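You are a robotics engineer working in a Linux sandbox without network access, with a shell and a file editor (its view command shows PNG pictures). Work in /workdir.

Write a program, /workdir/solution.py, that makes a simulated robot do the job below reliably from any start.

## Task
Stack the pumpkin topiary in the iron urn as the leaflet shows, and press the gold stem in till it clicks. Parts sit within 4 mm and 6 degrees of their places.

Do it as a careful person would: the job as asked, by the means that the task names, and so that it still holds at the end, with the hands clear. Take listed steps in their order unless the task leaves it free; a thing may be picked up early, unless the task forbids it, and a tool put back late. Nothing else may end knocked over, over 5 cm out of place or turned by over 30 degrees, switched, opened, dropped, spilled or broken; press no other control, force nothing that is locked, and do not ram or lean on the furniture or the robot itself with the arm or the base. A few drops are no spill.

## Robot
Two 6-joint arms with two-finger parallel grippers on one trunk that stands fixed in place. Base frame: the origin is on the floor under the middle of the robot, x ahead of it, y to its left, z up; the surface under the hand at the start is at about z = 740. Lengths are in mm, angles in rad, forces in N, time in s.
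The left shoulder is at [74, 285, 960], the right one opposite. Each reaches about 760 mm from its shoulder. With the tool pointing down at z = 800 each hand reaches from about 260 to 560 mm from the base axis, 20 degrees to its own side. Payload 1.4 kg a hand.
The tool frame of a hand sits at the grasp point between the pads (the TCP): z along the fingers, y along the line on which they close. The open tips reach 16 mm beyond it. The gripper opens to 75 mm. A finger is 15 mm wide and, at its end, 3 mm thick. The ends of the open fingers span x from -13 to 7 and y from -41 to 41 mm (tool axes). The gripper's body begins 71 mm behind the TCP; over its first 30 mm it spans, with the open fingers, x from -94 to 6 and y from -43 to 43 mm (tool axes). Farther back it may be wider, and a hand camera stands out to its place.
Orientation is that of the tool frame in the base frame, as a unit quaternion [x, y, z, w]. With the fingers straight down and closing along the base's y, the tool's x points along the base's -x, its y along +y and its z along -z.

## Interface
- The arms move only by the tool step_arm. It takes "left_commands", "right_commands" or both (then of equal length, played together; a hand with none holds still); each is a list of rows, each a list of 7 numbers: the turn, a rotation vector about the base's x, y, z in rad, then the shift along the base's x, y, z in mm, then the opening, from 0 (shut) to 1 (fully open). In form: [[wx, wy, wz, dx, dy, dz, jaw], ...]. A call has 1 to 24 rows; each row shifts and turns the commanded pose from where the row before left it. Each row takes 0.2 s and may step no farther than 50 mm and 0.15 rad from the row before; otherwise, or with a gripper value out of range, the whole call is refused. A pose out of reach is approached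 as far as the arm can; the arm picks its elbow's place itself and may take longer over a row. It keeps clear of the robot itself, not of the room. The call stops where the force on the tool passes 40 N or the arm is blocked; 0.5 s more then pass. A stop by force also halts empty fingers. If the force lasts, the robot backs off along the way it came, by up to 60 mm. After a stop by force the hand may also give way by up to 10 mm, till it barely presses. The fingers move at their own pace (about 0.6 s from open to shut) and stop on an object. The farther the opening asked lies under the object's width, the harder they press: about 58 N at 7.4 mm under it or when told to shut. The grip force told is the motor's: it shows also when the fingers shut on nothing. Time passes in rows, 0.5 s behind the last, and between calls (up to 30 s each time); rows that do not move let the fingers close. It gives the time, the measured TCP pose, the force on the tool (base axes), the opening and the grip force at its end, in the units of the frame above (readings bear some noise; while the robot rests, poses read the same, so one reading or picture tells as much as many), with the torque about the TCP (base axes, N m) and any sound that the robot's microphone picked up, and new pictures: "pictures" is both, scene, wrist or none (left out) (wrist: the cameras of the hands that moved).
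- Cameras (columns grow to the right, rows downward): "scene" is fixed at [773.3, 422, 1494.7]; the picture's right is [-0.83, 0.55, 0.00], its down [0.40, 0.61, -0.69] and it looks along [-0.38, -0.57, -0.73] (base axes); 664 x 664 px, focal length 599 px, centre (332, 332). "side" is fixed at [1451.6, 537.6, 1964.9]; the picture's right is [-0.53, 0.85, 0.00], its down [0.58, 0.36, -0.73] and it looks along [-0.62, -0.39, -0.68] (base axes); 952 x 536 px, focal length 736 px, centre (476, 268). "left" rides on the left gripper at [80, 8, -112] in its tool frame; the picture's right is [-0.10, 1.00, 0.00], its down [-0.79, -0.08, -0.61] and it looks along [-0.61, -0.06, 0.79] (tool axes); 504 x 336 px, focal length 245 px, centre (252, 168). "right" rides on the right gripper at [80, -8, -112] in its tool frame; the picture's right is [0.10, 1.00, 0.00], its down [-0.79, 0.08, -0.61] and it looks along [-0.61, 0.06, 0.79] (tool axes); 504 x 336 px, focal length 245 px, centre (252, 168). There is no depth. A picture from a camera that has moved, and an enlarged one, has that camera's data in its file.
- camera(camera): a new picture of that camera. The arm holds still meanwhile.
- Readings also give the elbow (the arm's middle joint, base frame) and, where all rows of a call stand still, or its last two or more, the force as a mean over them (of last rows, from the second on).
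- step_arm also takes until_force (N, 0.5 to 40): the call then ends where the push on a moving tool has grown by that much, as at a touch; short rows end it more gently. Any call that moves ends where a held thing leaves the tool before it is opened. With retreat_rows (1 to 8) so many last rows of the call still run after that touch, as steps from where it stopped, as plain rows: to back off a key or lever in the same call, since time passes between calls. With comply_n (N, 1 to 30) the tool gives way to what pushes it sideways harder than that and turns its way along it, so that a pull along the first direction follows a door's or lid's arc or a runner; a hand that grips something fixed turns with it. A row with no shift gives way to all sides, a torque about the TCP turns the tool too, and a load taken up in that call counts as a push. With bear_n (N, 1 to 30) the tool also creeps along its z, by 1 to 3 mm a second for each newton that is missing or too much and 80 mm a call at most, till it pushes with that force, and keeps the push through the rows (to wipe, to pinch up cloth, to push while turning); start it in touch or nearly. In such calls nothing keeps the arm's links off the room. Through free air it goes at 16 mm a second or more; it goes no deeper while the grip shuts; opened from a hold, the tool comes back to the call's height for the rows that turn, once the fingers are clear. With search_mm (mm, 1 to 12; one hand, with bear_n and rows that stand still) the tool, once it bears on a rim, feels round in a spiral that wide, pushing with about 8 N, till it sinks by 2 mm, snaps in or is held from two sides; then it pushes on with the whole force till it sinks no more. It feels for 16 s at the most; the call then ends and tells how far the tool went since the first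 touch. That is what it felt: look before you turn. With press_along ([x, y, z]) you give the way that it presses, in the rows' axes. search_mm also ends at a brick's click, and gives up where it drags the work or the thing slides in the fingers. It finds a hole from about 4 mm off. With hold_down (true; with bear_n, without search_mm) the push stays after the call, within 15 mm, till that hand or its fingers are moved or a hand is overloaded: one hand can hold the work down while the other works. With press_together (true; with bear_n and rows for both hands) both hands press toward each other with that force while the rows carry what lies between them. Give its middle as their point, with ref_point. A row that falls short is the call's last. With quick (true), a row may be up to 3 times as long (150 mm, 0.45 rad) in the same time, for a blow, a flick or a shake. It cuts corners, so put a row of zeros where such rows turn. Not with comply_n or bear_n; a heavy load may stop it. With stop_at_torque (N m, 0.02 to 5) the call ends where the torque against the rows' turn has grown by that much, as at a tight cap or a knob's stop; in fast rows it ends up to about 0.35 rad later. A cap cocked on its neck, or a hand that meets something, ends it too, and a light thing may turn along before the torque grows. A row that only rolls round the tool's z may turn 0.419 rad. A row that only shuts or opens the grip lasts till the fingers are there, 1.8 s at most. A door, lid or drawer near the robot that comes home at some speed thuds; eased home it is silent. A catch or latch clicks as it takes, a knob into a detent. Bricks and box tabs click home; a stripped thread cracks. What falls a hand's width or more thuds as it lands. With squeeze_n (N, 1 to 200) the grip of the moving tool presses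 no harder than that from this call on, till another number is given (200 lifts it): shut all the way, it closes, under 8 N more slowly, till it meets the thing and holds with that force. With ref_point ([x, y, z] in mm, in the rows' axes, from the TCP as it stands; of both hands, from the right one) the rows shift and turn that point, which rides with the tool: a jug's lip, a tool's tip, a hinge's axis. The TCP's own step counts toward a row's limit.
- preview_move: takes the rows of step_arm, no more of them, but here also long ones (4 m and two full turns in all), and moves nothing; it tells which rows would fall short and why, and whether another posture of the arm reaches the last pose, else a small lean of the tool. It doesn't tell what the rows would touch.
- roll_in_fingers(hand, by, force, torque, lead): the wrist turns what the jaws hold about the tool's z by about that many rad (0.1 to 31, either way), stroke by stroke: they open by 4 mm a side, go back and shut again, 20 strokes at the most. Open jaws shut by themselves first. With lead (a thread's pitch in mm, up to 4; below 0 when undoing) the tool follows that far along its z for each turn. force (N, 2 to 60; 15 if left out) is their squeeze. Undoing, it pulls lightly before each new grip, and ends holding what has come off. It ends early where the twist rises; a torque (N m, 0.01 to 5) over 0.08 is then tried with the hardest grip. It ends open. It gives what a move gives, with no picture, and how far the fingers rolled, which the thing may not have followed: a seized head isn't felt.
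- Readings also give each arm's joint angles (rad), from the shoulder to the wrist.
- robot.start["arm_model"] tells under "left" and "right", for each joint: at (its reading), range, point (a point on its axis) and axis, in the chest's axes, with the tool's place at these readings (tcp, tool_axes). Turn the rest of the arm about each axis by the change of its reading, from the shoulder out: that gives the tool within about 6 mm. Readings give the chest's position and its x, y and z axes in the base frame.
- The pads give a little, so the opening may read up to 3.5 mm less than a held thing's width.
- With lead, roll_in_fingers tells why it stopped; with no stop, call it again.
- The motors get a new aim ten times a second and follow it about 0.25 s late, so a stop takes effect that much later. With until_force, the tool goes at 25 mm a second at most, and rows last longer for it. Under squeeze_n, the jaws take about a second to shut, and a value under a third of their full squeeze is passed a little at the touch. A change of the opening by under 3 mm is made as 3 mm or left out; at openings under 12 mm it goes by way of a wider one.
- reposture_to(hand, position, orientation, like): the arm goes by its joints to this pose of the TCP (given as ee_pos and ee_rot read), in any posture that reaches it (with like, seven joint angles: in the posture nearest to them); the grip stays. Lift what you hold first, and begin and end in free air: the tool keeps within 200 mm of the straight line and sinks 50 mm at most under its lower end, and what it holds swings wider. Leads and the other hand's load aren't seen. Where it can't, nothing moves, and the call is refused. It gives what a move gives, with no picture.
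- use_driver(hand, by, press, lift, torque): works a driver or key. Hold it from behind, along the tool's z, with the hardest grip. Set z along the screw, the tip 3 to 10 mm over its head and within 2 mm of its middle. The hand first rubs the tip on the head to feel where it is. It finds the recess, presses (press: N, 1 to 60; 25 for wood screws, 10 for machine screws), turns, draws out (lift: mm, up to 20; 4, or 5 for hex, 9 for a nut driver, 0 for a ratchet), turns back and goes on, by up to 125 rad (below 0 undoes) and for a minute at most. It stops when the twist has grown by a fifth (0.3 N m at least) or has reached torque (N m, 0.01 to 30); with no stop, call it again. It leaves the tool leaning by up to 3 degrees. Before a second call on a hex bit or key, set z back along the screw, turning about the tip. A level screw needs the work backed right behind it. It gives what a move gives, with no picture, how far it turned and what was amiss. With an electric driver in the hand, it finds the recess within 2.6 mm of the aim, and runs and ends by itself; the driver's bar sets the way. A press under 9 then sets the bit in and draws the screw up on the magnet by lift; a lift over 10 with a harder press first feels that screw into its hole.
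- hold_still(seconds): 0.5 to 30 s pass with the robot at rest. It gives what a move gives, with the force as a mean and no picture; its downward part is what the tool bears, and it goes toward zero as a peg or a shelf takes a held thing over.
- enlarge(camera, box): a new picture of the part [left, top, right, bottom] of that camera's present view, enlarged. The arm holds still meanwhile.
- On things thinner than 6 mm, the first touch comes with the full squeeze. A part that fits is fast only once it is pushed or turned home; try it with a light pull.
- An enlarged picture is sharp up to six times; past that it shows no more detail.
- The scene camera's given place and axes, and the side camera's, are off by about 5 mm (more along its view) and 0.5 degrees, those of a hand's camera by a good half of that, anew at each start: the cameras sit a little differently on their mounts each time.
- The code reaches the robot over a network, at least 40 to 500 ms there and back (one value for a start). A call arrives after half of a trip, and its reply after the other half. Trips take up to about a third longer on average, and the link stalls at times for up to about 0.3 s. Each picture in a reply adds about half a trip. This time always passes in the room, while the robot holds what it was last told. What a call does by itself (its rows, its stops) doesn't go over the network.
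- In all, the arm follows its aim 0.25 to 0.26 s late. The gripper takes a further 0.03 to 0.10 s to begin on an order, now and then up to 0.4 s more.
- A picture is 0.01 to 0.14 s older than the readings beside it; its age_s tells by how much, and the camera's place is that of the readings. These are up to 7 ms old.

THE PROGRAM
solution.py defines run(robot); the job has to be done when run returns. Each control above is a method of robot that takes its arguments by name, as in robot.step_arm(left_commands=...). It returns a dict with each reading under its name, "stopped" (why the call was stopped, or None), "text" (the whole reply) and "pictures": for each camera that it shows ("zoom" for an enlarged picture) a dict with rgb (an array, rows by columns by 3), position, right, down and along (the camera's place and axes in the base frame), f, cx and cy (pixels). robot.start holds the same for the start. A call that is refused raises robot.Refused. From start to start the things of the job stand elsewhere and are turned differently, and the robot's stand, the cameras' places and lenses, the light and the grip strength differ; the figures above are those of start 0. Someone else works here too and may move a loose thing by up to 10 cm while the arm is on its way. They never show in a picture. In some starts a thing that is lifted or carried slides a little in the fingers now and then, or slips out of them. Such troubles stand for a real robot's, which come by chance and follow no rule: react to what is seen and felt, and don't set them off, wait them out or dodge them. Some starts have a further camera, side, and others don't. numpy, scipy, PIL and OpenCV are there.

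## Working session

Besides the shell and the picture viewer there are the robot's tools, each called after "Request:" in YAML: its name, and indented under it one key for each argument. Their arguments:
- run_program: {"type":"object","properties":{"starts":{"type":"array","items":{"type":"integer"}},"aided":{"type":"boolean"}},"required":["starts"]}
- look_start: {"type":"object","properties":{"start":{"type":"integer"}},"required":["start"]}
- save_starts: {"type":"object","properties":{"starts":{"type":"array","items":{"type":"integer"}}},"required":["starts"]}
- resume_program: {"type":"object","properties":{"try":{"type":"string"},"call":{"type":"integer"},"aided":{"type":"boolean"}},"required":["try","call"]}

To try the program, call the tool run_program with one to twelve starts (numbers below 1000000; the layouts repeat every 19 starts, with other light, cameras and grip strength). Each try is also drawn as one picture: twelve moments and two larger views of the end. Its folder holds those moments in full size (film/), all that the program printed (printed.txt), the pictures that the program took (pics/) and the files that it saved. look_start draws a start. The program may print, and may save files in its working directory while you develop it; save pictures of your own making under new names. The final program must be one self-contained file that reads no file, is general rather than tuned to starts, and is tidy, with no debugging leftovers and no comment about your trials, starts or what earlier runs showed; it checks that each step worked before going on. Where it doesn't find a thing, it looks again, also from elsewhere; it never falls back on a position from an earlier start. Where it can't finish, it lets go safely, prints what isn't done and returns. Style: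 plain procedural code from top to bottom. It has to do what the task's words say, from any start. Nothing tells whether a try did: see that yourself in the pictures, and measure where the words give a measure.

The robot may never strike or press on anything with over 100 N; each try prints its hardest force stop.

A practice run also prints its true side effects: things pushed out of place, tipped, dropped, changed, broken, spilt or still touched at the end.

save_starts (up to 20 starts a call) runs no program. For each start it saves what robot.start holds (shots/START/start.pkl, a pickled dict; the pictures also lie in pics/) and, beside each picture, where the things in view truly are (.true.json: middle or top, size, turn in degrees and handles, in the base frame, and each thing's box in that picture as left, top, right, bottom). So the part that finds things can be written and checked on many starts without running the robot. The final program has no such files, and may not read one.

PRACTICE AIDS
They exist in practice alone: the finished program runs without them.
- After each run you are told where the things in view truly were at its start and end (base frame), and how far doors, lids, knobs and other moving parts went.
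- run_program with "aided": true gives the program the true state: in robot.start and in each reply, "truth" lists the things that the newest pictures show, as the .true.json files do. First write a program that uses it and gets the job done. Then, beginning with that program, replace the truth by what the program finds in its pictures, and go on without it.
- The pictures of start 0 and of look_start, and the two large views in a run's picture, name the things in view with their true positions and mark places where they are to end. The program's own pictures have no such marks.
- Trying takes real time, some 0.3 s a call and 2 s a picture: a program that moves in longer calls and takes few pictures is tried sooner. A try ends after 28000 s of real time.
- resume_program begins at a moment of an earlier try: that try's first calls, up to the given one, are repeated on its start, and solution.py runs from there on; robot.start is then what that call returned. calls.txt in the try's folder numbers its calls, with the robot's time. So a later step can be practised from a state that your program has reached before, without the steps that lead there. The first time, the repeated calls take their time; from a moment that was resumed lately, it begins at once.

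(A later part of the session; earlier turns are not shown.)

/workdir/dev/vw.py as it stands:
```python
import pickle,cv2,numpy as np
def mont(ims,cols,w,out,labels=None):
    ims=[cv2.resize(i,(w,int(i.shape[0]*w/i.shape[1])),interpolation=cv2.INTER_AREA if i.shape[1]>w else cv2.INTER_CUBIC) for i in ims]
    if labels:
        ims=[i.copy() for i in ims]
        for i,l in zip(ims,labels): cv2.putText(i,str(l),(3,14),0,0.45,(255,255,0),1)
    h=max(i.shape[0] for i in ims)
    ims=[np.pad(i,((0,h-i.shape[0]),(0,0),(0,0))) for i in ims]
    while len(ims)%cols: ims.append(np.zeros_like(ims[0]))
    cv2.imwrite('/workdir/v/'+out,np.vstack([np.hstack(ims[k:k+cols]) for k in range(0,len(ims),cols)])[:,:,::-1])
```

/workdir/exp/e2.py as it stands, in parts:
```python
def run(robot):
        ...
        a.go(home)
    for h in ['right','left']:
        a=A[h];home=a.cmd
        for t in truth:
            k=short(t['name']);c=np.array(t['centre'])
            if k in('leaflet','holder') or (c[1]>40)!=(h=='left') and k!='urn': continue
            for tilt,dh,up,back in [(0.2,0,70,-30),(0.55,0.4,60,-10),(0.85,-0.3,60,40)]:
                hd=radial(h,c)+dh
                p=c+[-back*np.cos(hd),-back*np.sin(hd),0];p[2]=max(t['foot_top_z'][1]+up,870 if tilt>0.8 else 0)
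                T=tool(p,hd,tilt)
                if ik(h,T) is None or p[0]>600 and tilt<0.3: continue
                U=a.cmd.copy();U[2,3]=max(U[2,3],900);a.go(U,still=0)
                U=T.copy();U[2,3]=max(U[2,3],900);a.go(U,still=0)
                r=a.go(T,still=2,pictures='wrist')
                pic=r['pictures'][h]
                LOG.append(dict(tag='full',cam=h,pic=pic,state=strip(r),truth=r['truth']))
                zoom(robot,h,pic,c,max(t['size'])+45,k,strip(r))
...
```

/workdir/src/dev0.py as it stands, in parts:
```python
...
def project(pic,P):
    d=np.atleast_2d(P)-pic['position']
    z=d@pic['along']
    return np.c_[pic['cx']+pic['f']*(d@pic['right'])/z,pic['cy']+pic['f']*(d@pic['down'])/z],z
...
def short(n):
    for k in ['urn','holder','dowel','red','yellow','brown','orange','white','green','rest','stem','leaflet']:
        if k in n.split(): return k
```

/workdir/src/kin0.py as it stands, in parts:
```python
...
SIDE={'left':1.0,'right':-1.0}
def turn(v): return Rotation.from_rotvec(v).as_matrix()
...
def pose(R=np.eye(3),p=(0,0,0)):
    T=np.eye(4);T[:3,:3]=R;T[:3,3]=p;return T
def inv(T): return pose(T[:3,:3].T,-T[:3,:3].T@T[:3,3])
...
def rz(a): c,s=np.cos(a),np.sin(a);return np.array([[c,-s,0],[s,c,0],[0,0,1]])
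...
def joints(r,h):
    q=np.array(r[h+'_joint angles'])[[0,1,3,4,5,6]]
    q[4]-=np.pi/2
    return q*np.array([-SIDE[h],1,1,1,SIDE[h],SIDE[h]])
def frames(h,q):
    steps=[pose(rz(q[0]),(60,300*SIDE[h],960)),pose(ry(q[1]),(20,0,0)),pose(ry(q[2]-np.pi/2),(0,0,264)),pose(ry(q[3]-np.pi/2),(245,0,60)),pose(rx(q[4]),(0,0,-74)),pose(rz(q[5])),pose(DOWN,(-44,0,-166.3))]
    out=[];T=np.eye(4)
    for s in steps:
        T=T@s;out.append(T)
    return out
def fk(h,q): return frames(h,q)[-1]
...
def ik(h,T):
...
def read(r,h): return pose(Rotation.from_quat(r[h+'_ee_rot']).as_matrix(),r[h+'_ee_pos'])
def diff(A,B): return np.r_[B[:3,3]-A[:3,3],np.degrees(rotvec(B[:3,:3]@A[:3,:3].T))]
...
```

View /workdir/v/a.png

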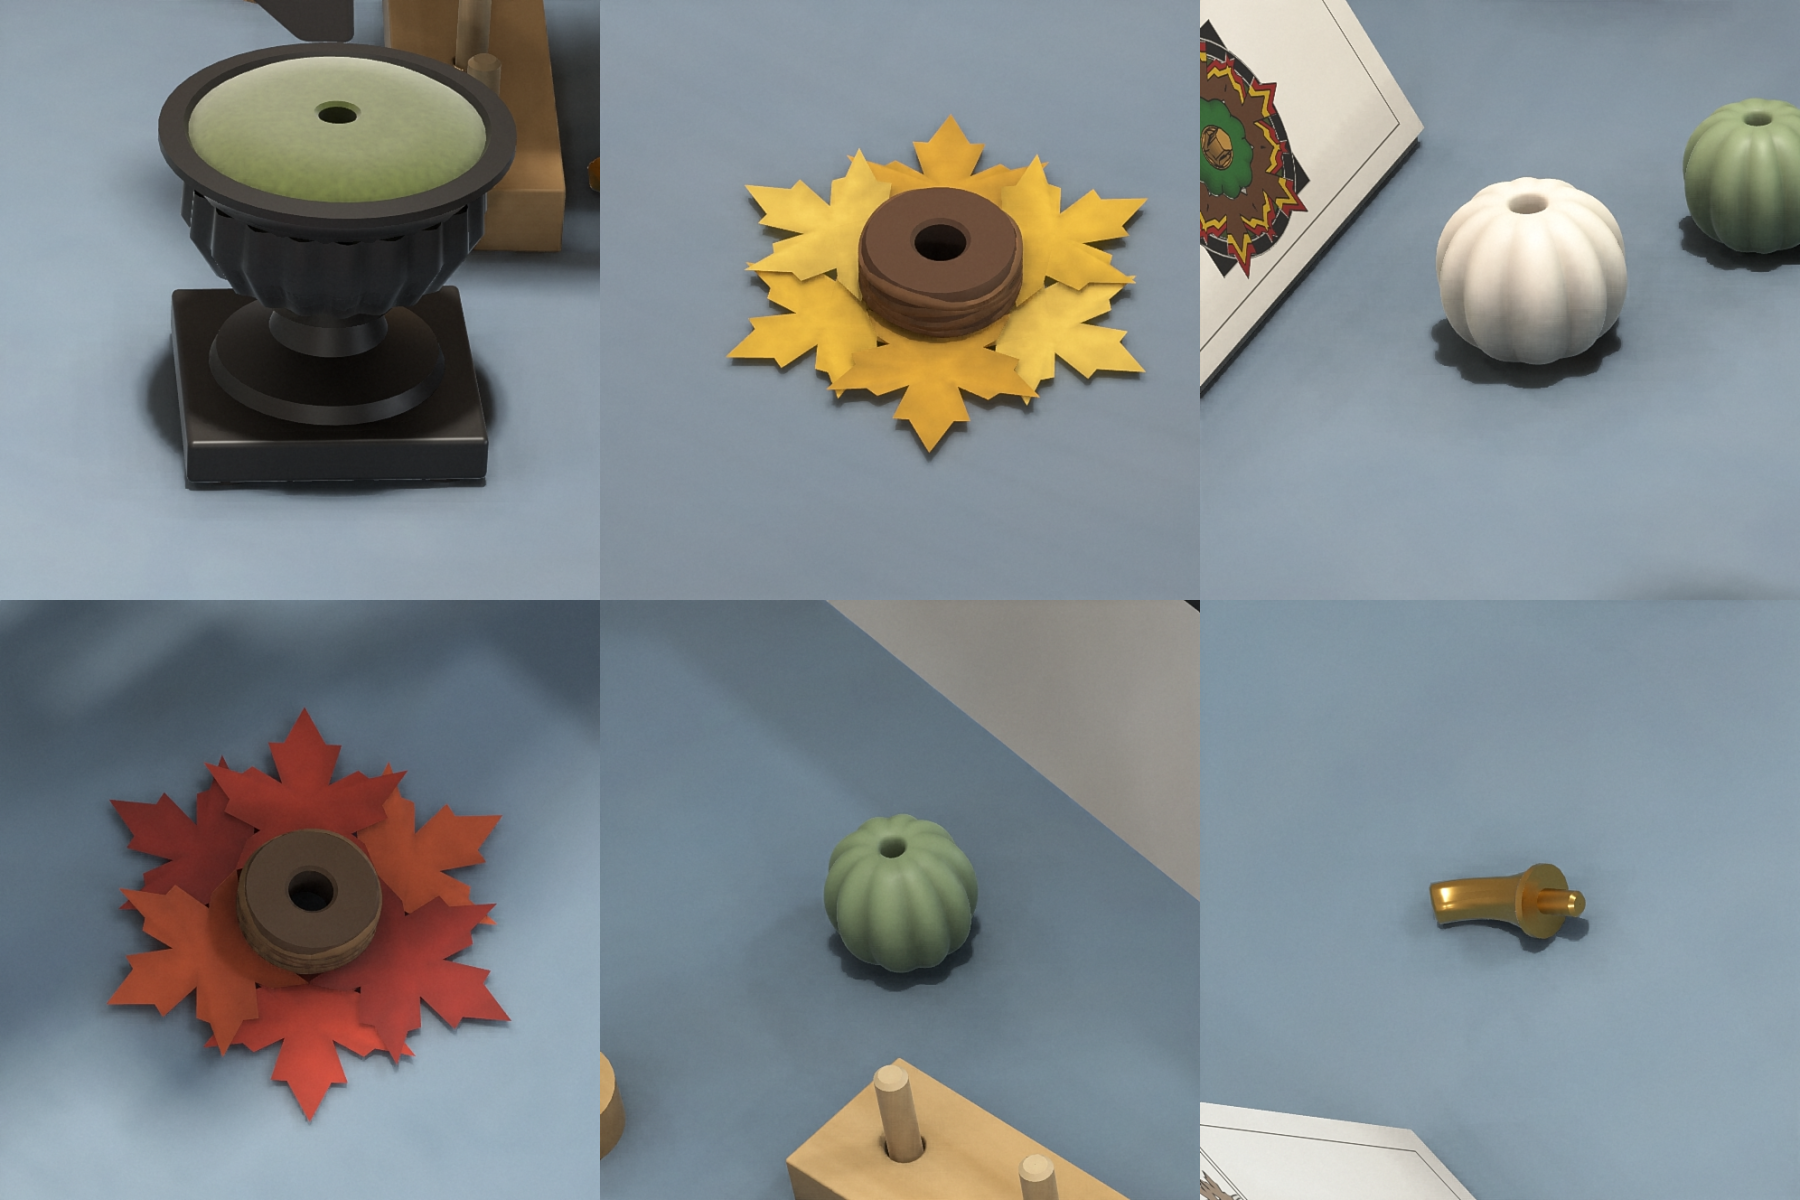

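```bash
cd /workdir; python3 - <<'E'
import sys;sys.path.insert(0,'dev')
from vw import *
exec(open('src/kin0.py').read());exec(open('src/dev0.py').read())
L4=pickle.load(open('runs/006_start4/log.pkl','rb'))
tr={short(t['name']):t for t in L4[0]['truth']}
out=[]
for k in ['red','yellow','brown']:
    l=[l for l in L4 if l.get('cam')=='scene' and l['tag']==k][0]
    t=tr[k];s=5.0
    g=(np.arange(640)-319.5)/s
    X,Y=np.meshgrid(g,-g)
    def ortho(off):
        P=np.c_[X.ravel()+off[0],Y.ravel()+off[1],0*X.ravel()]@rz(np.radians(t['yaw'])).T+[*t['centre'][:2],743]
        uv=(project(l['pic'],P)[0]-0.5).astype('f4').reshape(640,640,2)
        return cv2.remap(l['pic']['rgb'],uv[...,0],uv[...,1],1,borderMode=1)
    im=ortho([0,0]);m=im[...,0].astype(int)>im[...,2].astype(int)+10
    im=ortho([X[m].mean(),Y[m].mean()])
    for v in range(-60,61,10):
        c=int(320+v*s);im[c,::3]=255;im[::3,c]=255
    out.append(im)
mont(out,3,640,'a.png')
E
```

```text
(no output)
```

View /workdir/v/a.png

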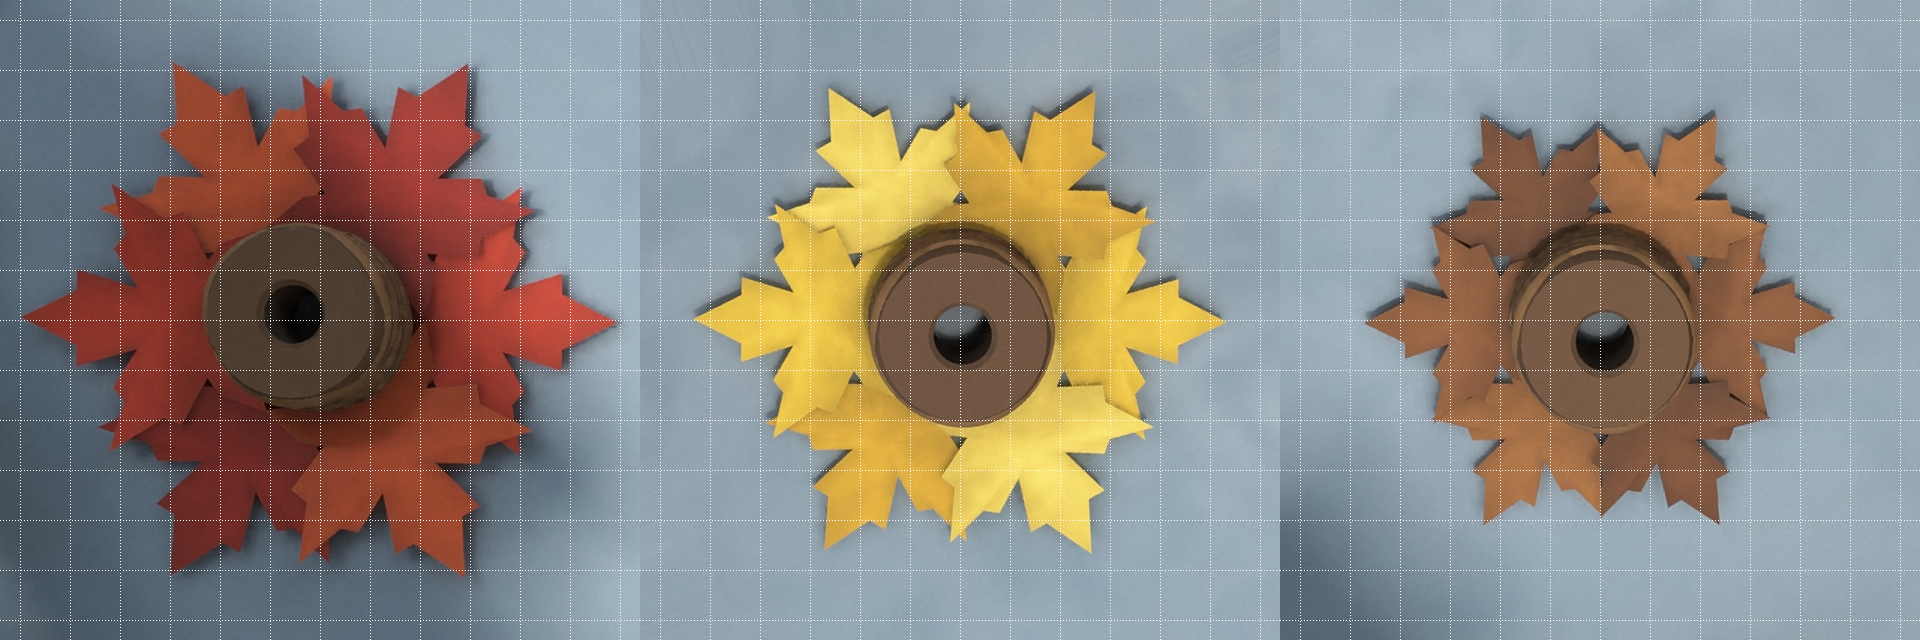

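```bash
cd /workdir; cat > dev/geo.py <<'E'
exec(open('/workdir/src/kin0.py').read());exec(open('/workdir/src/dev0.py').read())
from scipy.interpolate import CubicSpline
def skin(rings,sharp=(),mute=()):
    """rings: (m,n,3) closed loops from bottom to top. sharp: ring numbers that show as edges. mute: bands whose outline is not used"""
    m,n=rings.shape[:2]
    i,j=np.meshgrid(np.arange(m-1),np.arange(n),indexing='ij');i=i.ravel();j=j.ravel()
    a,b=i*n+j,i*n+(j+1)%n
    F=np.r_[np.c_[a,b,b+n],np.c_[a,b+n,a+n]];N=len(a);k=np.arange(N)
    nxt=i*n+(j+1)%n
    E=[np.c_[b,b+n,k,N+nxt],np.c_[a,b+n,N+k,k],np.c_[a,b,k,N+k-n][i>0]]
    quiet=np.isin(i,mute)
    kind=np.r_[np.where(quiet,0,1),np.where(quiet,0,1),np.where(np.isin(i,sharp),2,np.where(quiet|np.isin(i-1,mute),0,1))[i>0]]
    E=np.vstack(E)
    return dict(V=rings.reshape(-1,3),F=F,E=E[kind>0],sharp=kind[kind>0]==2)
def join(*ms):
    V=np.cumsum([0]+[len(m['V']) for m in ms]);F=np.cumsum([0]+[len(m['F']) for m in ms])
    return dict(V=np.vstack([m['V'] for m in ms]),F=np.vstack([m['F']+v for m,v in zip(ms,V)]),E=np.vstack([m['E']+[v,v,f,f] for m,v,f in zip(ms,V,F)]),sharp=np.concatenate([m['sharp'] for m in ms]))
def lathe(prof,n=48):
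    prof=np.array(prof,float);a=np.arange(n)*2*np.pi/n
    return np.stack([np.outer(prof[:,0],np.cos(a)),np.outer(prof[:,0],np.sin(a)),np.outer(prof[:,1],np.ones(n))],-1)
def box(a,b,prof):
    c=np.array([[1,1],[-1,1],[-1,-1],[1,-1]])
    return np.array([np.c_[c*[a,b]*s,[z]*4] for s,z in prof])
P0=dict(
 urn=dict(r=50,z0=89,z1=93,ri=44,rm=41.7,zm=92,r2=36,z2=94.6,rh=6.3,zh=98,rb=5.25,zb=97,a=42,h=13),
 dowel=dict(r=5,c=1,h=47),
 rest=dict(r=20,h=16,rh=5.2,rb=4.2),
 holder=dict(a=80,b=25,h=22),
 collar=dict(rt=17.3,h=14,rv=19.3,zv=11.5,rh=6.4,rb=5.6,z0=1.5,z1=3,b=15,u1=.757,v1=.16,u2=.75,v2=.218,u3=.5,v3=.16,u4=.58,v4=.32,u5=.557,v5=.40,u6=.575,v6=.46,red=59,yellow=53,brown=47),
 pumpkin=dict(orange_r=32.5,orange_h=52,white_r=27.5,white_h=46,green_r=23,green_h=40,orange_o=6,white_o=6,green_o=4.5,orange_d=.5,white_d=.5,green_d=.5,z0=0,z1=.035,z2=.13,z3=.3,z4=.7,z5=.87,z6=.965,z7=1,r0=.3,r1=.55,r2=.78,r3=.94,r4=.94,r5=.78,r6=.55,r7=.3,d1=.015,d2=.06,d3=.13,dz=0,ph=0),
)
def urn(p):
    prof=[(0,12),(33,12),(33,16),(16,28),(16,40),(34,55),(42,72),(43,p['z0']),(p['r'],p['z0']),(p['r'],p['z1']),(p['ri'],p['z1']),(p['ri'],p['zm']-1.5),(p['rm'],p['zm']-1.5),(p['rm']-1,p['zm']),(p['r2'],p['z2']),(22,(p['z2']*.3+p['zh']*.7)),(p['rh'],p['zh']),(p['rb'],p['zb']),(p['rb'],80),(0,80)]
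    return join(skin(lathe(prof,72),sharp=[12,17],mute=[0,1,2,3,4,5,6,10,11,18]),skin(box(p['a'],p['a'],[(0,0),(1,0),(1,p['h']),(0,p['h'])])))
def dowel(p):
    r,c,h=p['r'],p['c'],p['h']
    return skin(lathe([(0,0),(r-c,0),(r,c),(r,h-c),(r-c,h),(0,h)],32))
def rest(p):
    return skin(lathe([(p['rb'],0),(p['r'],0),(p['r'],p['h']),(p['rh'],p['h']),(p['rb'],p['h']-1),(p['rb'],0)]),sharp=[2,3])
def holder(p): return skin(box(p['a'],p['b'],[(0,0),(1,0),(1,p['h']),(0,p['h'])]))
def collar(p,k):
    hub=skin(lathe([(p['rb'],0),(p['rv'],0),(p['rv'],p['zv']),(p['rt'],p['h']),(p['rh'],p['h']),(p['rb'],p['h']-.8),(p['rb'],0)]),sharp=[5],mute=[0])
    L=p[k]-p['b'];half=np.array([(1,0)]+[(p['u%d'%i],p['v%d'%i]) for i in range(1,6)])*L+[p['b'],0]
    leaf=np.r_[half[:0:-1]*[1,-1],half]
    z=(leaf[:,0]-20)/(p[k]-20)*(p['z1']-p['z0'])+p['z0']
    side=np.array([[p['b']+L*p['u6'],0,0]]);side=np.array([[np.cos(np.pi/6),np.sin(np.pi/6),0]])*(p['b']+L*p['v6']*1.55)+[0,0,z[0]]
    star=np.vstack([np.r_[np.c_[leaf,z],side]@rz(i*np.pi/3).T for i in range(6)])
    inner=np.c_[star[:,:2]/np.hypot(*star[:,:2].T)[:,None]*18,np.full(len(star),p['z0'])]
    m=skin(np.array([inner-[0,0,1],star,inner]))
    E=m['E'];n=len(star);ring=(E[:,0]//n==1)&(E[:,1]//n==1)&(E[:,0]%12<10)
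    m['E']=E[ring];m['sharp']=np.ones(ring.sum(),bool)
    return join(hub,m)
def pumpkin(p,k):
    R,H,o=p[k+'_r'],p[k+'_h'],p[k+'_o']
    kn=np.array([(p['r%d'%i],p['z%d'%i]) for i in range(4)]+[(1,.5)]+[(p['r%d'%i],p['z%d'%i]) for i in range(4,8)])
    pr=CubicSpline(np.arange(9),kn)(np.linspace(0,8,19))*[R,H]
    top=H-p[k+'_d']
    pr=np.r_[[(0,1)],pr,[(o,top),(o-.5,top-1.5),(o-.5,top-12),(0,top-12)]]
    g=lathe(pr,60);d=np.tile([0,p['d1'],p['d2'],p['d3'],p['d2'],p['d1']],10)
    g[1:20,:,:2]*=(1-d)[None,:,None]
    g[1:20,:,2]=H/2+(g[1:20,:,2]-H/2)*(1-d*p['dz'])
    g=g@rz(p['ph']).T
    return skin(g,sharp=[20],mute=[20,21,22])
def family(k): return 'collar' if k in('red','yellow','brown') else 'pumpkin' if k in('orange','white','green') else k
def build(k,P):
    f=family(k)
    return globals()[f](P[f],k) if f!=k else globals()[f](P[f])
def camT(pic):
    U,_,W=np.linalg.svd(np.c_[pic['right'],pic['down'],pic['along']]);return pose(U@W,pic['position'])
def contours(pic,C,bodies,step=6):
    """bodies: list of (mesh,T). returns dict of arrays"""
    H,W=pic['rgb'].shape[:2];f=pic['f'];c=np.array([pic['cx'],pic['cy']])
    out=[];tris=[]
    lo=(-c)/f;hi=([W,H]-c)/f
    for b,(m,T) in enumerate(bodies):
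        M=inv(C)@T;V=m['V']@M[:3,:3].T+M[:3,3]
        if V[:,2].min()<5: continue
        u=V[:,:2]/V[:,2:]
        if np.any(u.max(0)<lo) or np.any(u.min(0)>hi): continue
        t=V[m['F']];det=np.einsum('ij,ij->i',t[:,0],np.cross(t[:,1],t[:,2]));front=det<-1e-6
        tris.append(t[front])
        E=m['E'];f0,f1=front[E[:,2]],front[E[:,3]]
        sil=f0!=f1;use=sil|(m['sharp']&f0)
        A=np.where(f0,E[:,0],E[:,1])[use];B=np.where(f0,E[:,1],E[:,0])[use];sil=sil[use]
        if not len(A): continue
        d=(u[B]-u[A])*f;ln=np.hypot(*d.T)+1e-9;cum=np.r_[0,np.cumsum(ln)]
        s=np.arange(step/2,cum[-1],step);e=np.searchsorted(cum,s)-1;w=(s-cum[e])/ln[e]
        X=V[A[e]]*(1-w[:,None])+V[B[e]]*w[:,None]
        n=np.c_[-d[e,1],d[e,0]]/ln[e,None]
        out.append(np.c_[X,n,np.full(len(e),b),A[e],B[e],w,sil[e]])
    if not out: return None
    o=np.vstack(out);uv=o[:,:2]/o[:,2:3]*f+c
    k=(uv>3).all(1)&(uv<[W-3,H-3]).all(1);o=o[k];uv=uv[k]
    if not len(o): return None
    X=o[:,:3];Xo=X+np.c_[o[:,3:5]*.03,0*X[:,0]];Xo=(Xo*(1-1.0/X[:,2:3])).astype('f4')
    vis=np.ones(len(o),bool)
    for t in tris:
        if not len(t): continue
        u=t[...,:2]/t[...,2:];xy=Xo[:,:2]/Xo[:,2:]
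        k=np.flatnonzero((xy>u.min((0,1))).all(1)&(xy<u.max((0,1))).all(1))
        if not len(k): continue
        Mi=np.linalg.inv(t).astype('f4')
        l=[Xo[k]@Mi[:,:,j].T for j in range(3)]
        vis[k]&=~((l[0]>0)&(l[1]>0)&(l[2]>0)&(l[0]+l[1]+l[2]>1)).any(1)
    o=o[vis]
    return dict(X=o[:,:3],uv=uv[vis],n=o[:,3:5],body=o[:,5].astype(int),A=o[:,6].astype(int),B=o[:,7].astype(int),w=o[:,8],sil=o[:,9]>0)
def feat(pic):
    if 'feat' not in pic:
        g=cv2.GaussianBlur(pic['rgb'].astype('f4'),(0,0),0.8);l=np.log(g+12)
        m=l.mean(2,keepdims=True);pic['feat']=(m*0.6+(l-m)*2.0).astype('f4')
    return pic['feat']
def profiles(pic,uv,n,L):
    s=np.arange(-L,L+1.)
    t=np.c_[-n[:,1],n[:,0]];acc=0
    for k in(-1.5,0,1.5):
        p=(uv[:,None]+n[:,None]*s[None,:,None]+t[:,None]*k-0.5).astype('f4')
        acc=acc+cv2.remap(feat(pic),p[...,0],p[...,1],cv2.INTER_LINEAR,borderMode=cv2.BORDER_REPLICATE)
    return acc/3
def edges(pic,c,sig):
    L=int(min(40,sig*2.5+4));pr=profiles(pic,c['uv'],c['n'],L)
    g=np.linalg.norm(pr[:,2:]-pr[:,:-2],axis=2);s=np.arange(-L+1,L)
    pk=(g[:,1:-1]>=g[:,2:])&(g[:,1:-1]>g[:,:-2])
    sc=np.where(pk,np.minimum(g[:,1:-1],.5),0)*np.exp(-.5*(s[1:-1]/sig)**2)
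    j=sc.argmax(1)+1;i=np.arange(len(j));a,b,d=g[i,j-1],g[i,j],g[i,j+1]
    off=s[j]+np.clip(.5*(a-d)/(a-2*b+d-1e-9),-.5,.5)
    return off,np.clip(sc.max(1)/.15-.3,0,1)
def draw(pic,c,w=None):
    im=cv2.resize(pic['rgb'],None,fx=2,fy=2,interpolation=cv2.INTER_CUBIC)
    if c is not None:
      for i,p in enumerate(c['uv']): cv2.circle(im,(int(p[0]*32-8),int(p[1]*32-8)),20,(0,255,0) if w is None or w[i]>.3 else (255,0,255),-1,16,4)
    return im
def truthT(t): return pose(rz(np.radians(t['yaw'])),[*t['centre'][:2],t['foot_top_z'][0]])
def nudge(T,d): return pose(turn(d[3:])@T[:3,:3],T[:3,3]+d[:3])
E
cat > dev/stations.py <<'E'
exec(open('/workdir/dev/geo.py').read())
from scipy.optimize import least_squares
import sys;sys.path.insert(0,'/workdir/dev')
from vw import mont
def load(run):
    L=pickle.load(open(f'/workdir/runs/{run}/log.pkl','rb'))
    truth=[t for t in L[0]['truth'] if short(t['name']) not in('stem','leaflet')]
    st=[dict(cam='scene',pics=[l['pic'] for l in L if l.get('cam')=='scene'],truth=truth)]
    for l in L[1:]:
        if l['tag'] in('full','jaw'): st.append(dict(cam=l['cam'],pics=[l['pic']],state=l['state'],truth=l.get('truth'),tag=l['tag']))
        elif l['cam']!='scene': st[-1]['pics'].append(l['pic'])
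    for s in st: s['C0']=camT(s['pics'][0]);s['C']=s['C0'].copy()
    return truth,st
E
cat > dev/t2.py <<'E'
exec(open('/workdir/dev/stations.py').read())
truth,st=load('006_start4')
M={short(t['name']):build(short(t['name']),P0) for t in truth}
B=[(M[short(t['name'])],truthT(t)) for t in truth]
ims=[]
for s in [st[k] for k in (1,2,4,9,15,24,30,33,36)]:
    t0=time.time();c=contours(s['pics'][0],s['C'],B,3);print(time.time()-t0)
    ims.append(draw(s['pics'][0],c))
mont(ims,3,640,'a.png')
E
python3 dev/t2.py
```

```text
0.014084577560424805
0.016150951385498047
0.011414051055908203
0.016602754592895508
0.009491443634033203
0.008546113967895508
0.004752397537231445
0.0014929771423339844
0.003244638442993164
```

View /workdir/v/a.png

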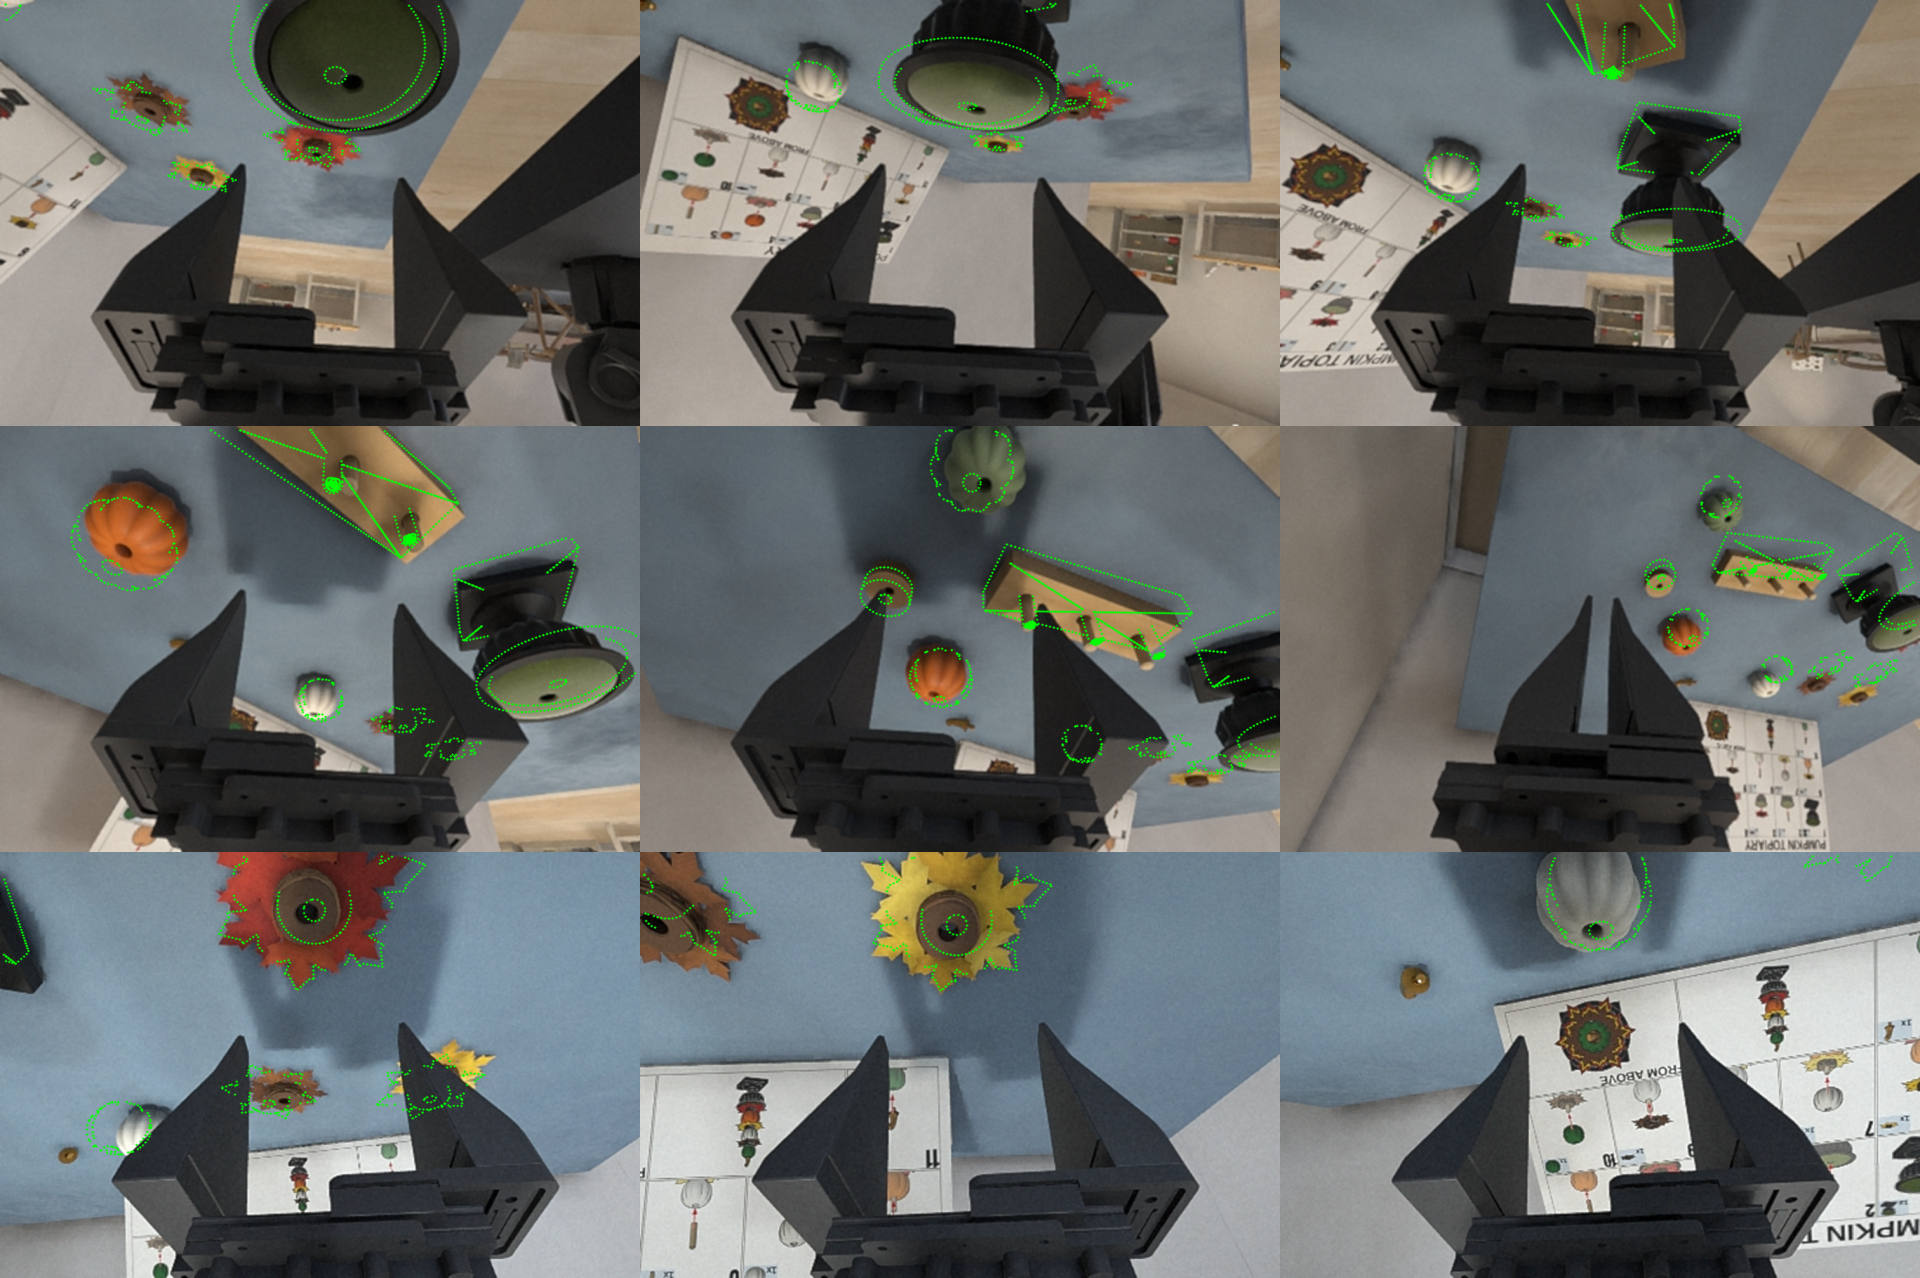

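```bash
cd /workdir; python3 - <<'E'
s=open('dev/geo.py').read()
s=s.replace("prof=np.array(prof,float);a=","prof=np.array(prof,float);prof[:,0]=np.maximum(prof[:,0],.05);a=")
s=s.replace("np.c_[c*[a,b]*s,[z]*4]","np.c_[c*[a,b]*max(s,.01),[z]*4]")
a=s.index("    side=np.array([[p['b']+L*p['u6']");b=s.index("def pumpkin")
s=s[:a]+'''    rim=np.r_[np.c_[leaf,z],[[p['b']+.3*L,half[-1,1]*.9,p['z0']],[p['b'],6,p['z0']],[p['b'],-6,p['z0']],[p['b']+.3*L,-half[-1,1]*.9,p['z0']]]]
    mid=np.array([p['b']+.3*L,0,(p['b']+.3*L-20)/(p[k]-20)*(p['z1']-p['z0'])+p['z0']]);core=mid+(rim-mid)*.01
    out=[hub]
    for i in range(6):
        m=skin(np.array([core-[0,0,.3],rim,core+[0,0,.3]])@rz(i*np.pi/3).T)
        E=m['E'];n=len(rim);ring=(E[:,0]//n==1)&(E[:,1]//n==1)&(E[:,0]%n<10)
        m['E']=E[ring];m['sharp']=np.zeros(ring.sum(),bool);out.append(m)
    return join(*out)
'''+s[b:]
s=s.replace("u6=.575,v6=.46,","").replace("front=det<-1e-6","front=det<0")
s=s.replace("n=np.c_[-d[e,1],d[e,0]]/ln[e,None]","n=np.c_[-d[e,1],d[e,0]]/ln[e,None]")
open('dev/geo.py','w').write(s)
E
cat >> dev/stations.py <<'E'
def fingermask(s,pic,uv):
    if s['cam']=='scene': return np.ones(len(uv),bool)
    u=(uv-[pic['cx'],pic['cy']])/pic['f']*244.9+[252,168]
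    return (u[:,1]<120+np.maximum(0,np.abs(u[:,0]-252)-85)*.8)
def jac(pic,C,c):
    X=c['X'];n=c['n'];g=pic['f']/X[:,2:]*np.c_[n,-(n*X[:,:2]).sum(1)/X[:,2]]
    return g@C[:3,:3].T,X@C[:3,:3].T+C[:3,3]
def fitcam(s,B,C,sigs,pics):
    for sig in sigs:
        d0=diff(s['C0'],C);d0[3:]=np.radians(d0[3:])
        pr=1/np.array([12,12,12,.06,.06,.06] if s['cam']!='scene' else [5,5,5,.01,.01,.01])**2
        H=np.diag(pr);b=-pr*d0;tot=0;good=0
        for pic in pics:
            c=contours(pic,C,B,4)
            if c is None: continue
            k=fingermask(s,pic,c['uv']);c={a:v[k] for a,v in c.items()}
            if not k.any(): continue
            sg=sig*pic['f']/s['pics'][0]['f'] if sig>1 else sig*2
            off,w=edges(pic,c,sg);g,Xw=jac(pic,C,c)
            J=-np.c_[g,np.cross(Xw-C[:3,3],g)];w2=w/(1+(off/sg)**2)/(sg**2*4)
            H+=J.T@(J*w2[:,None]);b+=J.T@(w2*off);tot+=len(w);good+=(w*np.exp(-off**2/2)).sum()
        C=nudge(C,np.linalg.solve(H,b))
    return C,good/max(tot,1),tot
E
cat > dev/t3.py <<'E'
exec(open('/workdir/dev/stations.py').read())
run=sys.argv[1]
truth,st=load(run)
M={short(t['name']):build(short(t['name']),P0) for t in truth}
rng=np.random.default_rng(0);last={}
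for i,s in enumerate(st):
    if s.get('tag')=='jaw': continue
    for t in s['truth']:
        for u in truth:
            if u['name']==t['name']!='dowel': u.update(t)
    s['truth']=[dict(t) for t in truth]
    B=[(M[short(t['name'])],truthT(t)) for t in truth]
    if s['cam']=='scene':
        s['C'],q,n=fitcam(s,B,s['C0'],[4,4,3,3,2,2,1.5,1.1,1,1,.7],s['pics'])
    else:
        c=[]
        for k in range(7):
            C=s['C0']@last[s['cam']] if k==0 and s['cam'] in last else nudge(s['C0'],np.r_[0,0,0,rng.normal(size=3)*.035*(k>1)])
            c.append(fitcam(s,B,C,[12,10,8,6,6,4,4,3,3,2,2,1.5,1.1],s['pics'][:1]))
            if c[-1][1]>.55: break
        C,q,n=max(c,key=lambda a:a[1])
        s['C'],q,n=fitcam(s,B,C,[1.5,1.1,1,1],s['pics'])
        if q>.35: last[s['cam']]=inv(s['C0'])@s['C']
    s['q']=q
    print(i,s['cam'],round(q,2),n,diff(s['C0'],s['C']))
    for p in s['pics']: p.pop('feat',None)
pickle.dump([s for s in st if 'q' in s],open(f'dev/st_{run}.pkl','wb'))
E
export OMP_NUM_THREADS=1; python3 dev/t3.py 006_start4 > dev/o4.txt & OMP_NUM_THREADS=1 python3 dev/t3.py 006_start8 > dev/o8.txt; wait; paste dev/o4.txt dev/o8.txt
```

```text
0 scene 0.37 4826 [-3.81 -0.02 -7.46 -0.14 -0.1   0.03]	0 scene 0.05 6100 [-2.43 -0.37  0.08  0.02 -0.03  0.14]
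1 right 0.66 676 [ 6.45 -3.35  4.42 -1.54 -3.31  2.57]	1 right 0.56 557 [10.32 -3.51  2.12 -5.79  0.36 -0.27]
2 right 0.55 790 [-0.3  -8.27  0.09 -3.01 -3.22  1.75]	2 right 0.49 674 [11.61 -6.28 -1.17 -4.61 -0.52  0.91]
3 right 0.82 424 [ 1.57 -0.28  5.79 -2.89 -1.9   3.86]	3 right 0.32 774 [ 20.99 -16.11  -4.56  -6.03   1.85   2.64]
4 right 0.74 481 [ 2.33 -1.31  7.43 -3.07 -3.36  2.63]	4 right 0.82 484 [ 21.53 -10.1    3.9   -3.97   2.72   6.65]
5 right 0.6 734 [-3.3  -8.05  2.34 -3.69 -2.65  1.69]	5 right 0.75 504 [18.54 -6.91  1.47 -4.39 -0.1   5.51]
6 right 0.61 312 [-3.39 -3.97  0.55 -2.24 -1.67  3.61]	6 right 0.72 721 [ 17.31 -18.28   0.02  -8.57   1.45   4.75]
7 right 0.65 324 [-1.41 -4.    2.06 -2.78 -2.77  2.88]	7 right 0.61 496 [  8.66 -10.47  -9.26  -2.07   0.11   6.24]
8 right 0.67 337 [-4.69 -6.3   2.94 -3.87 -0.24  1.75]	8 right 0.33 275 [ 3.33 -7.46 -6.83 -3.3   1.16  0.05]
9 right 0.75 582 [ 1.92 -3.99  5.95 -2.55 -1.58  3.69]	9 right 0.79 603 [ 19.37 -10.45   5.08  -3.52   3.27   6.24]
10 right 0.76 549 [ 3.61 -5.56  6.07 -2.3  -2.67  2.98]	10 right 0.85 551 [19.85 -6.28  1.99 -4.19  1.35  5.88]
11 right 0.64 829 [-4.01 -7.86  2.11 -3.83 -2.25  1.61]	11 right 0.26 801 [ -3.29 -23.44   4.85  -5.6    1.59   4.52]
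12 right 0.74 582 [-0.64 -2.38  6.46 -2.81 -1.46  3.81]	12 right 0.77 703 [17.15 -8.79  5.76 -2.92  4.07  6.52]
13 right 0.75 597 [ 2.46 -3.65  8.39 -3.32 -2.03  2.88]	13 right 0.84 689 [18.36 -6.9   2.51 -3.81  2.09  5.87]
14 right 0.68 822 [-4.04 -7.32  2.51 -3.93 -1.51  1.71]	14 right 0.35 671 [ -1.47 -26.43  -0.65  -4.61   2.26   5.37]
15 right 0.64 451 [-2.96 -3.45  0.96 -2.62 -2.04  3.73]	15 right 0.65 444 [ 20.41 -10.33  -7.44  -3.51   0.46   5.83]
16 right 0.67 490 [ 0.49 -1.25  3.11 -3.82 -2.67  2.23]	16 right 0.5 662 [ 16.17 -18.29  -6.75  -7.75   1.41   4.58]
17 right 0.65 865 [-3.72 -5.69  1.09 -3.82 -1.95  1.9 ]	17 right 0.9 467 [ 22.97 -11.51   4.7   -3.92   2.73   6.34]
18 right 0.72 83 [-1.68  0.47 -4.36 -2.17  0.4   1.17]	18 right 0.89 393 [19.92 -6.87  2.17 -4.62  0.05  5.71]
19 right 0.84 323 [-1.66 -4.64  3.84 -1.95 -1.77  3.99]	19 right 0.72 715 [ 17.89 -19.59  -1.27  -8.49   0.65   4.74]
20 right 0.81 531 [ 1.34 -3.21  6.15 -2.86 -2.06  3.21]	20 right 0.87 397 [13.58 -8.52  4.2  -2.31  3.75  6.61]
21 right 0.69 502 [-6.35 -5.39  3.67 -3.87 -0.88  1.8 ]	21 right 0.86 568 [17.05 -5.74  2.28 -3.63  2.73  6.05]
27 left 0.66 706 [ 7.05  6.8   0.29  0.77 -1.01 -5.05]	22 right 0.17 345 [-1.98 -9.94 -0.96 -2.39  0.7  -0.33]
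28 left 0.76 911 [-2.87  8.75 -1.75  2.94 -2.59 -4.82]	28 left 0.78 757 [1.23 7.23 7.04 1.71 3.19 3.63]
29 left 0.6 856 [ 5.83  6.33  0.23  2.7  -5.33 -3.58]	29 left 0.7 834 [0.11 8.09 1.49 0.58 2.84 2.87]
30 left 0.72 370 [-6.15  4.02  5.1   2.27 -1.01 -4.88]	30 left 0.62 814 [-4.92 11.05 -2.04  0.46  5.16  2.05]
31 left 0.7 394 [-11.81   3.65   4.11   2.97   0.12  -4.16]	31 left 0.67 518 [ 2.39 -1.23 10.47 -0.06  4.38  3.62]
32 left 0.63 708 [-1.9   6.55 -1.27  4.78 -2.94 -3.11]	32 left 0.71 550 [-0.62 -2.15  3.5  -0.79  2.76  3.26]
33 left 0.49 470 [-12.36   4.69   1.19   2.63  -1.94  -5.18]	33 left 0.67 748 [-6.03 -1.75 -2.78 -2.44  4.64  2.1 ]
34 left 0.76 379 [-14.31   3.55   2.1    2.86   0.37  -4.07]	34 left 0.33 452 [ -1.38 -11.38   1.22  -2.74  -0.07   1.33]
35 left 0.71 336 [-8.26  7.04  2.02  4.97 -2.04 -3.09]	35 left 0.74 389 [  8.15 -12.18   5.62  -4.23   1.54   3.28]
36 left 0.65 279 [-0.94  6.96 -3.82  2.59 -1.22 -3.33]	36 left 0.39 410 [ 2.63  0.14 11.51 -4.76  2.98 -0.28]
37 left 0.62 333 [ 8.98  6.76  0.64  3.53 -3.57 -4.03]	37 left 0.52 336 [ 0.06  0.74 -4.48  0.82  1.53  2.03]
38 left 0.61 514 [-3.19  6.35  1.92  1.9  -1.54 -5.64]	38 left 0.52 554 [-1.29  4.24 -1.81 -1.77  6.03  1.61]
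39 left 0.66 610 [-11.19   7.68  -0.14   3.26  -1.17  -4.82]	39 left 0.75 362 [ 0.18 -5.26  6.54 -2.68  2.95  3.11]
40 left 0.6 360 [ 0.99  6.91  0.15  4.36 -3.34 -3.41]	40 left 0.61 362 [-7.69 -5.7  -1.72 -3.59  3.88  2.41]
```

```bash
cd /workdir; cat > dev/t4.py <<'E'
exec(open('/workdir/dev/stations.py').read())
def grav(h,q):
    F=frames(h,q);ax=[2,1,1,1,0,2]
    masses=[(1,[0,0,132],1.2),(2,[122,0,40],1.0),(3,[0,0,-50],.45),(4,[0,0,-30],.4),(5,[-20,0,-80],.7)]
    t=np.zeros(6)
    for l,c,m in masses:
        p=F[l][:3,:3]@c+F[l][:3,3]
        for j in range(l+1): t[j]+=F[j][:3,ax[j]]@np.cross(p-F[j][:3,3],[0,0,-9.81e-3*m])
    return t
for run in ['006_start4','006_start8']:
  st=pickle.load(open(f'dev/st_{run}.pkl','rb'))
  for h in SIDE:
    S=[s for s in st if s['cam']==h and s['q']>.58]
    Q=[ik(h,read(s['state'],h)) for s in S]
    Q=[q if q is not None else joints(s['state'],h) for q,s in zip(Q,S)]
    G=[grav(h,q) for q in Q]
    for mode in ['off','off+sag','off+sag+gain','off+sag+tool+base']:
        def res(x,full=False):
            out=[]
            for s,q,g in zip(S,Q,G):
                dq=x[:6]*.04
                if 'sag' in mode: dq=dq+x[12:18]*g*.01
                if 'gain' in mode: dq=dq+x[18:24]*(q-np.mean(Q,0))*.02
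                T=fk(h,q+dq)
                if 'tool' in mode: T=T@nudge(np.eye(4),x[24:30]*[3,3,3,.03,.03,.03])
                if 'base' in mode: T=nudge(pose(np.eye(3),[60,300*SIDE[h],960]),x[30:36]*[3,3,3,.01,.01,.01])@pose(np.eye(3),[-60,-300*SIDE[h],-960])@T
                C=T@inv(fk(h,q))@s['C0']@nudge(np.eye(4),x[6:12]*[2,2,2,.005,.005,.005])
                out.append(diff(C,s['C']))
            out=np.array(out)
            return out if full else np.r_[(out/[1,1,1,.3,.3,.3]).ravel(),x]
        r=least_squares(res,np.zeros(36),loss='soft_l1');x=r.x
        print(run,h,mode,len(S),'rms',np.sqrt((res(x,True)**2).mean(0)),'\n    off',np.degrees(x[:6]*.04),'mount',x[6:12]*[2,2,2,.29,.29,.29],'sag',x[12:18] if 'sag' in mode else '',x[18:24] if 'gain' in mode else '',x[24:] if 'tool' in mode else '')
E
python3 dev/t4.py
```

```text
006_start4 left off 13 rms [4.   1.66 2.39 0.28 0.56 0.48] 
    off [-0.48 -0.73  1.35 -1.87  0.38 -5.  ] mount [-2.02  0.71 -4.6   0.02  0.17  0.44] sag   
006_start4 left off+sag 13 rms [3.84 1.54 2.31 0.38 0.42 0.46] 
    off [-0.42 -1.3   3.05 -1.56  0.52 -5.05] mount [-2.6   1.18 -4.2  -0.07  0.07  0.24] sag [ 0.    0.09 -0.46 -1.2  -0.08 -0.01]  
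006_start4 left off+sag+gain 13 rms [3.83 1.59 2.01 0.37 0.42 0.44] 
    off [-0.46 -2.72  2.85 -1.14  0.52 -5.02] mount [-2.21  1.67 -3.65 -0.17  0.09  0.26] sag [-0.    0.41 -0.34 -2.04 -0.   -0.  ] [ 0.18 -1.2  -0.05 -0.48  0.05  0.37] 
006_start4 left off+sag+tool+base 13 rms [2.07 1.21 1.38 0.34 0.43 0.45] 
    off [ 0.2  -0.79  0.52 -1.41  0.22 -4.65] mount [ 0.72 -0.05 -1.83 -0.    0.02  0.02] sag [-0.    0.12  0.38 -1.3   0.15 -0.  ]  [ 0.74  0.69 -1.19  0.16 -0.18  0.47 -0.   -3.24  0.39  0.86 -0.95  0.02]
006_start4 right off 20 rms [1.86 1.92 2.61 0.55 0.63 0.25] 
    off [ 0.69 -0.24  0.63 -0.46 -1.81  3.44] mount [ 2.    3.28 -4.01  0.03 -0.19 -0.4 ] sag   
006_start4 right off+sag 20 rms [2.06 1.95 2.12 0.62 0.48 0.25] 
    off [ 0.71 -1.4  -0.21 -0.27 -1.79  3.41] mount [ 2.25  1.02 -2.8   0.06 -0.21 -0.45] sag [0.   0.18 0.21 1.24 0.37 0.01]  
006_start4 right off+sag+gain 20 rms [1.79 1.93 1.79 0.62 0.48 0.25] 
    off [ 0.6  -2.67 -1.15  0.94 -1.69  3.43] mount [ 3.12 -1.12 -2.39 -0.05 -0.22 -0.55] sag [-0.    0.49  0.27  0.4   0.06  0.01] [-0.08 -0.1   0.75 -0.37 -0.42  0.03] 
006_start4 right off+sag+tool+base 20 rms [1.35 1.87 2.09 0.63 0.49 0.25] 
    off [ 0.3  -1.53  0.19 -0.42 -1.53  3.09] mount [-0.43 -0.28 -1.16  0.02 -0.02 -0.02] sag [0.   0.24 0.19 1.23 0.53 0.02]  [ 0.72 -0.4  -0.53  0.23  0.08 -0.49 -0.31  1.88  0.34  0.21 -0.73  0.03]
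006_start8 left off 9 rms [3.74 6.1  3.43 0.53 0.36 0.18] 
    off [ 0.99  1.34 -2.27  4.36 -0.81  2.84] mount [ 0.49 -0.54 -0.66 -0.02 -0.02 -0.08] sag   
006_start8 left off+sag 9 rms [3.53 6.08 1.98 0.54 0.48 0.17] 
    off [ 0.92  2.81 -4.67  4.2  -1.03  2.83] mount [ 1.25  0.69 -0.71  0.06  0.19  0.03] sag [-0.   -0.32  0.96 -1.13 -0.35 -0.  ]  
006_start8 left off+sag+gain 9 rms [2.76 2.42 1.78 0.59 0.5  0.98] 
    off [ 0.7   1.65 -5.09  3.93 -0.95  2.94] mount [ 1.97  1.   -1.58  0.06  0.32  0.05] sag [-0.   -0.04  1.13 -0.76 -0.04  0.  ] [-1.94 -0.88  0.18  0.22  0.24  0.6 ] 
006_start8 left off+sag+tool+base 9 rms [1.18 0.64 1.03 0.29 0.39 0.17] 
    off [ 0.28  0.   -0.82  2.71 -1.01  2.3 ] mount [ 0.1   0.26 -1.11 -0.01  0.03 -0.02] sag [-0.    0.    0.82 -0.33 -0.12 -0.  ]  [ 0.29  0.08 -0.96 -0.2   0.05 -0.69  5.46  0.44 -0.19 -0.43 -1.65  0.03]
006_start8 right off 14 rms [2.05 4.48 4.48 0.52 0.61 0.24] 
    off [-0.35  2.56 -2.52  4.61 -0.06  7.2 ] mount [-5.22  3.46  7.6  -0.08 -0.11 -0.02] sag   
006_start8 right off+sag 14 rms [2.49 4.29 4.15 0.5  0.56 0.24] 
    off [-0.26  3.43 -4.3   4.37 -0.19  7.1 ] mount [-5.15  4.35  5.76 -0.14 -0.04  0.03] sag [ 0.   -0.12  0.62 -0.47 -0.01  0.  ]  
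006_start8 right off+sag+gain 14 rms [2.33 2.4  2.94 0.44 0.36 0.47] 
    off [-0.6   2.12 -6.21  6.08 -0.18  7.35] mount [-0.89 -2.4   4.74 -0.05  0.13  0.11] sag [-0.    0.33  0.44 -0.79  0.09  0.  ] [-2.    0.03  1.95  0.65 -0.61 -0.86] 
006_start8 right off+sag+tool+base 14 rms [2.14 1.01 1.11 0.59 0.81 0.18] 
    off [-0.17  0.44 -1.75  3.74  0.73  4.99] mount [ 0.07  0.23  0.22 -0.01  0.02 -0.03] sag [-0.    0.13  0.64  0.27  0.19  0.  ]  [-0.24  0.09  0.04  0.26 -0.08 -1.04  6.63  1.38  0.47 -0.83 -0.53 -0.02]
```

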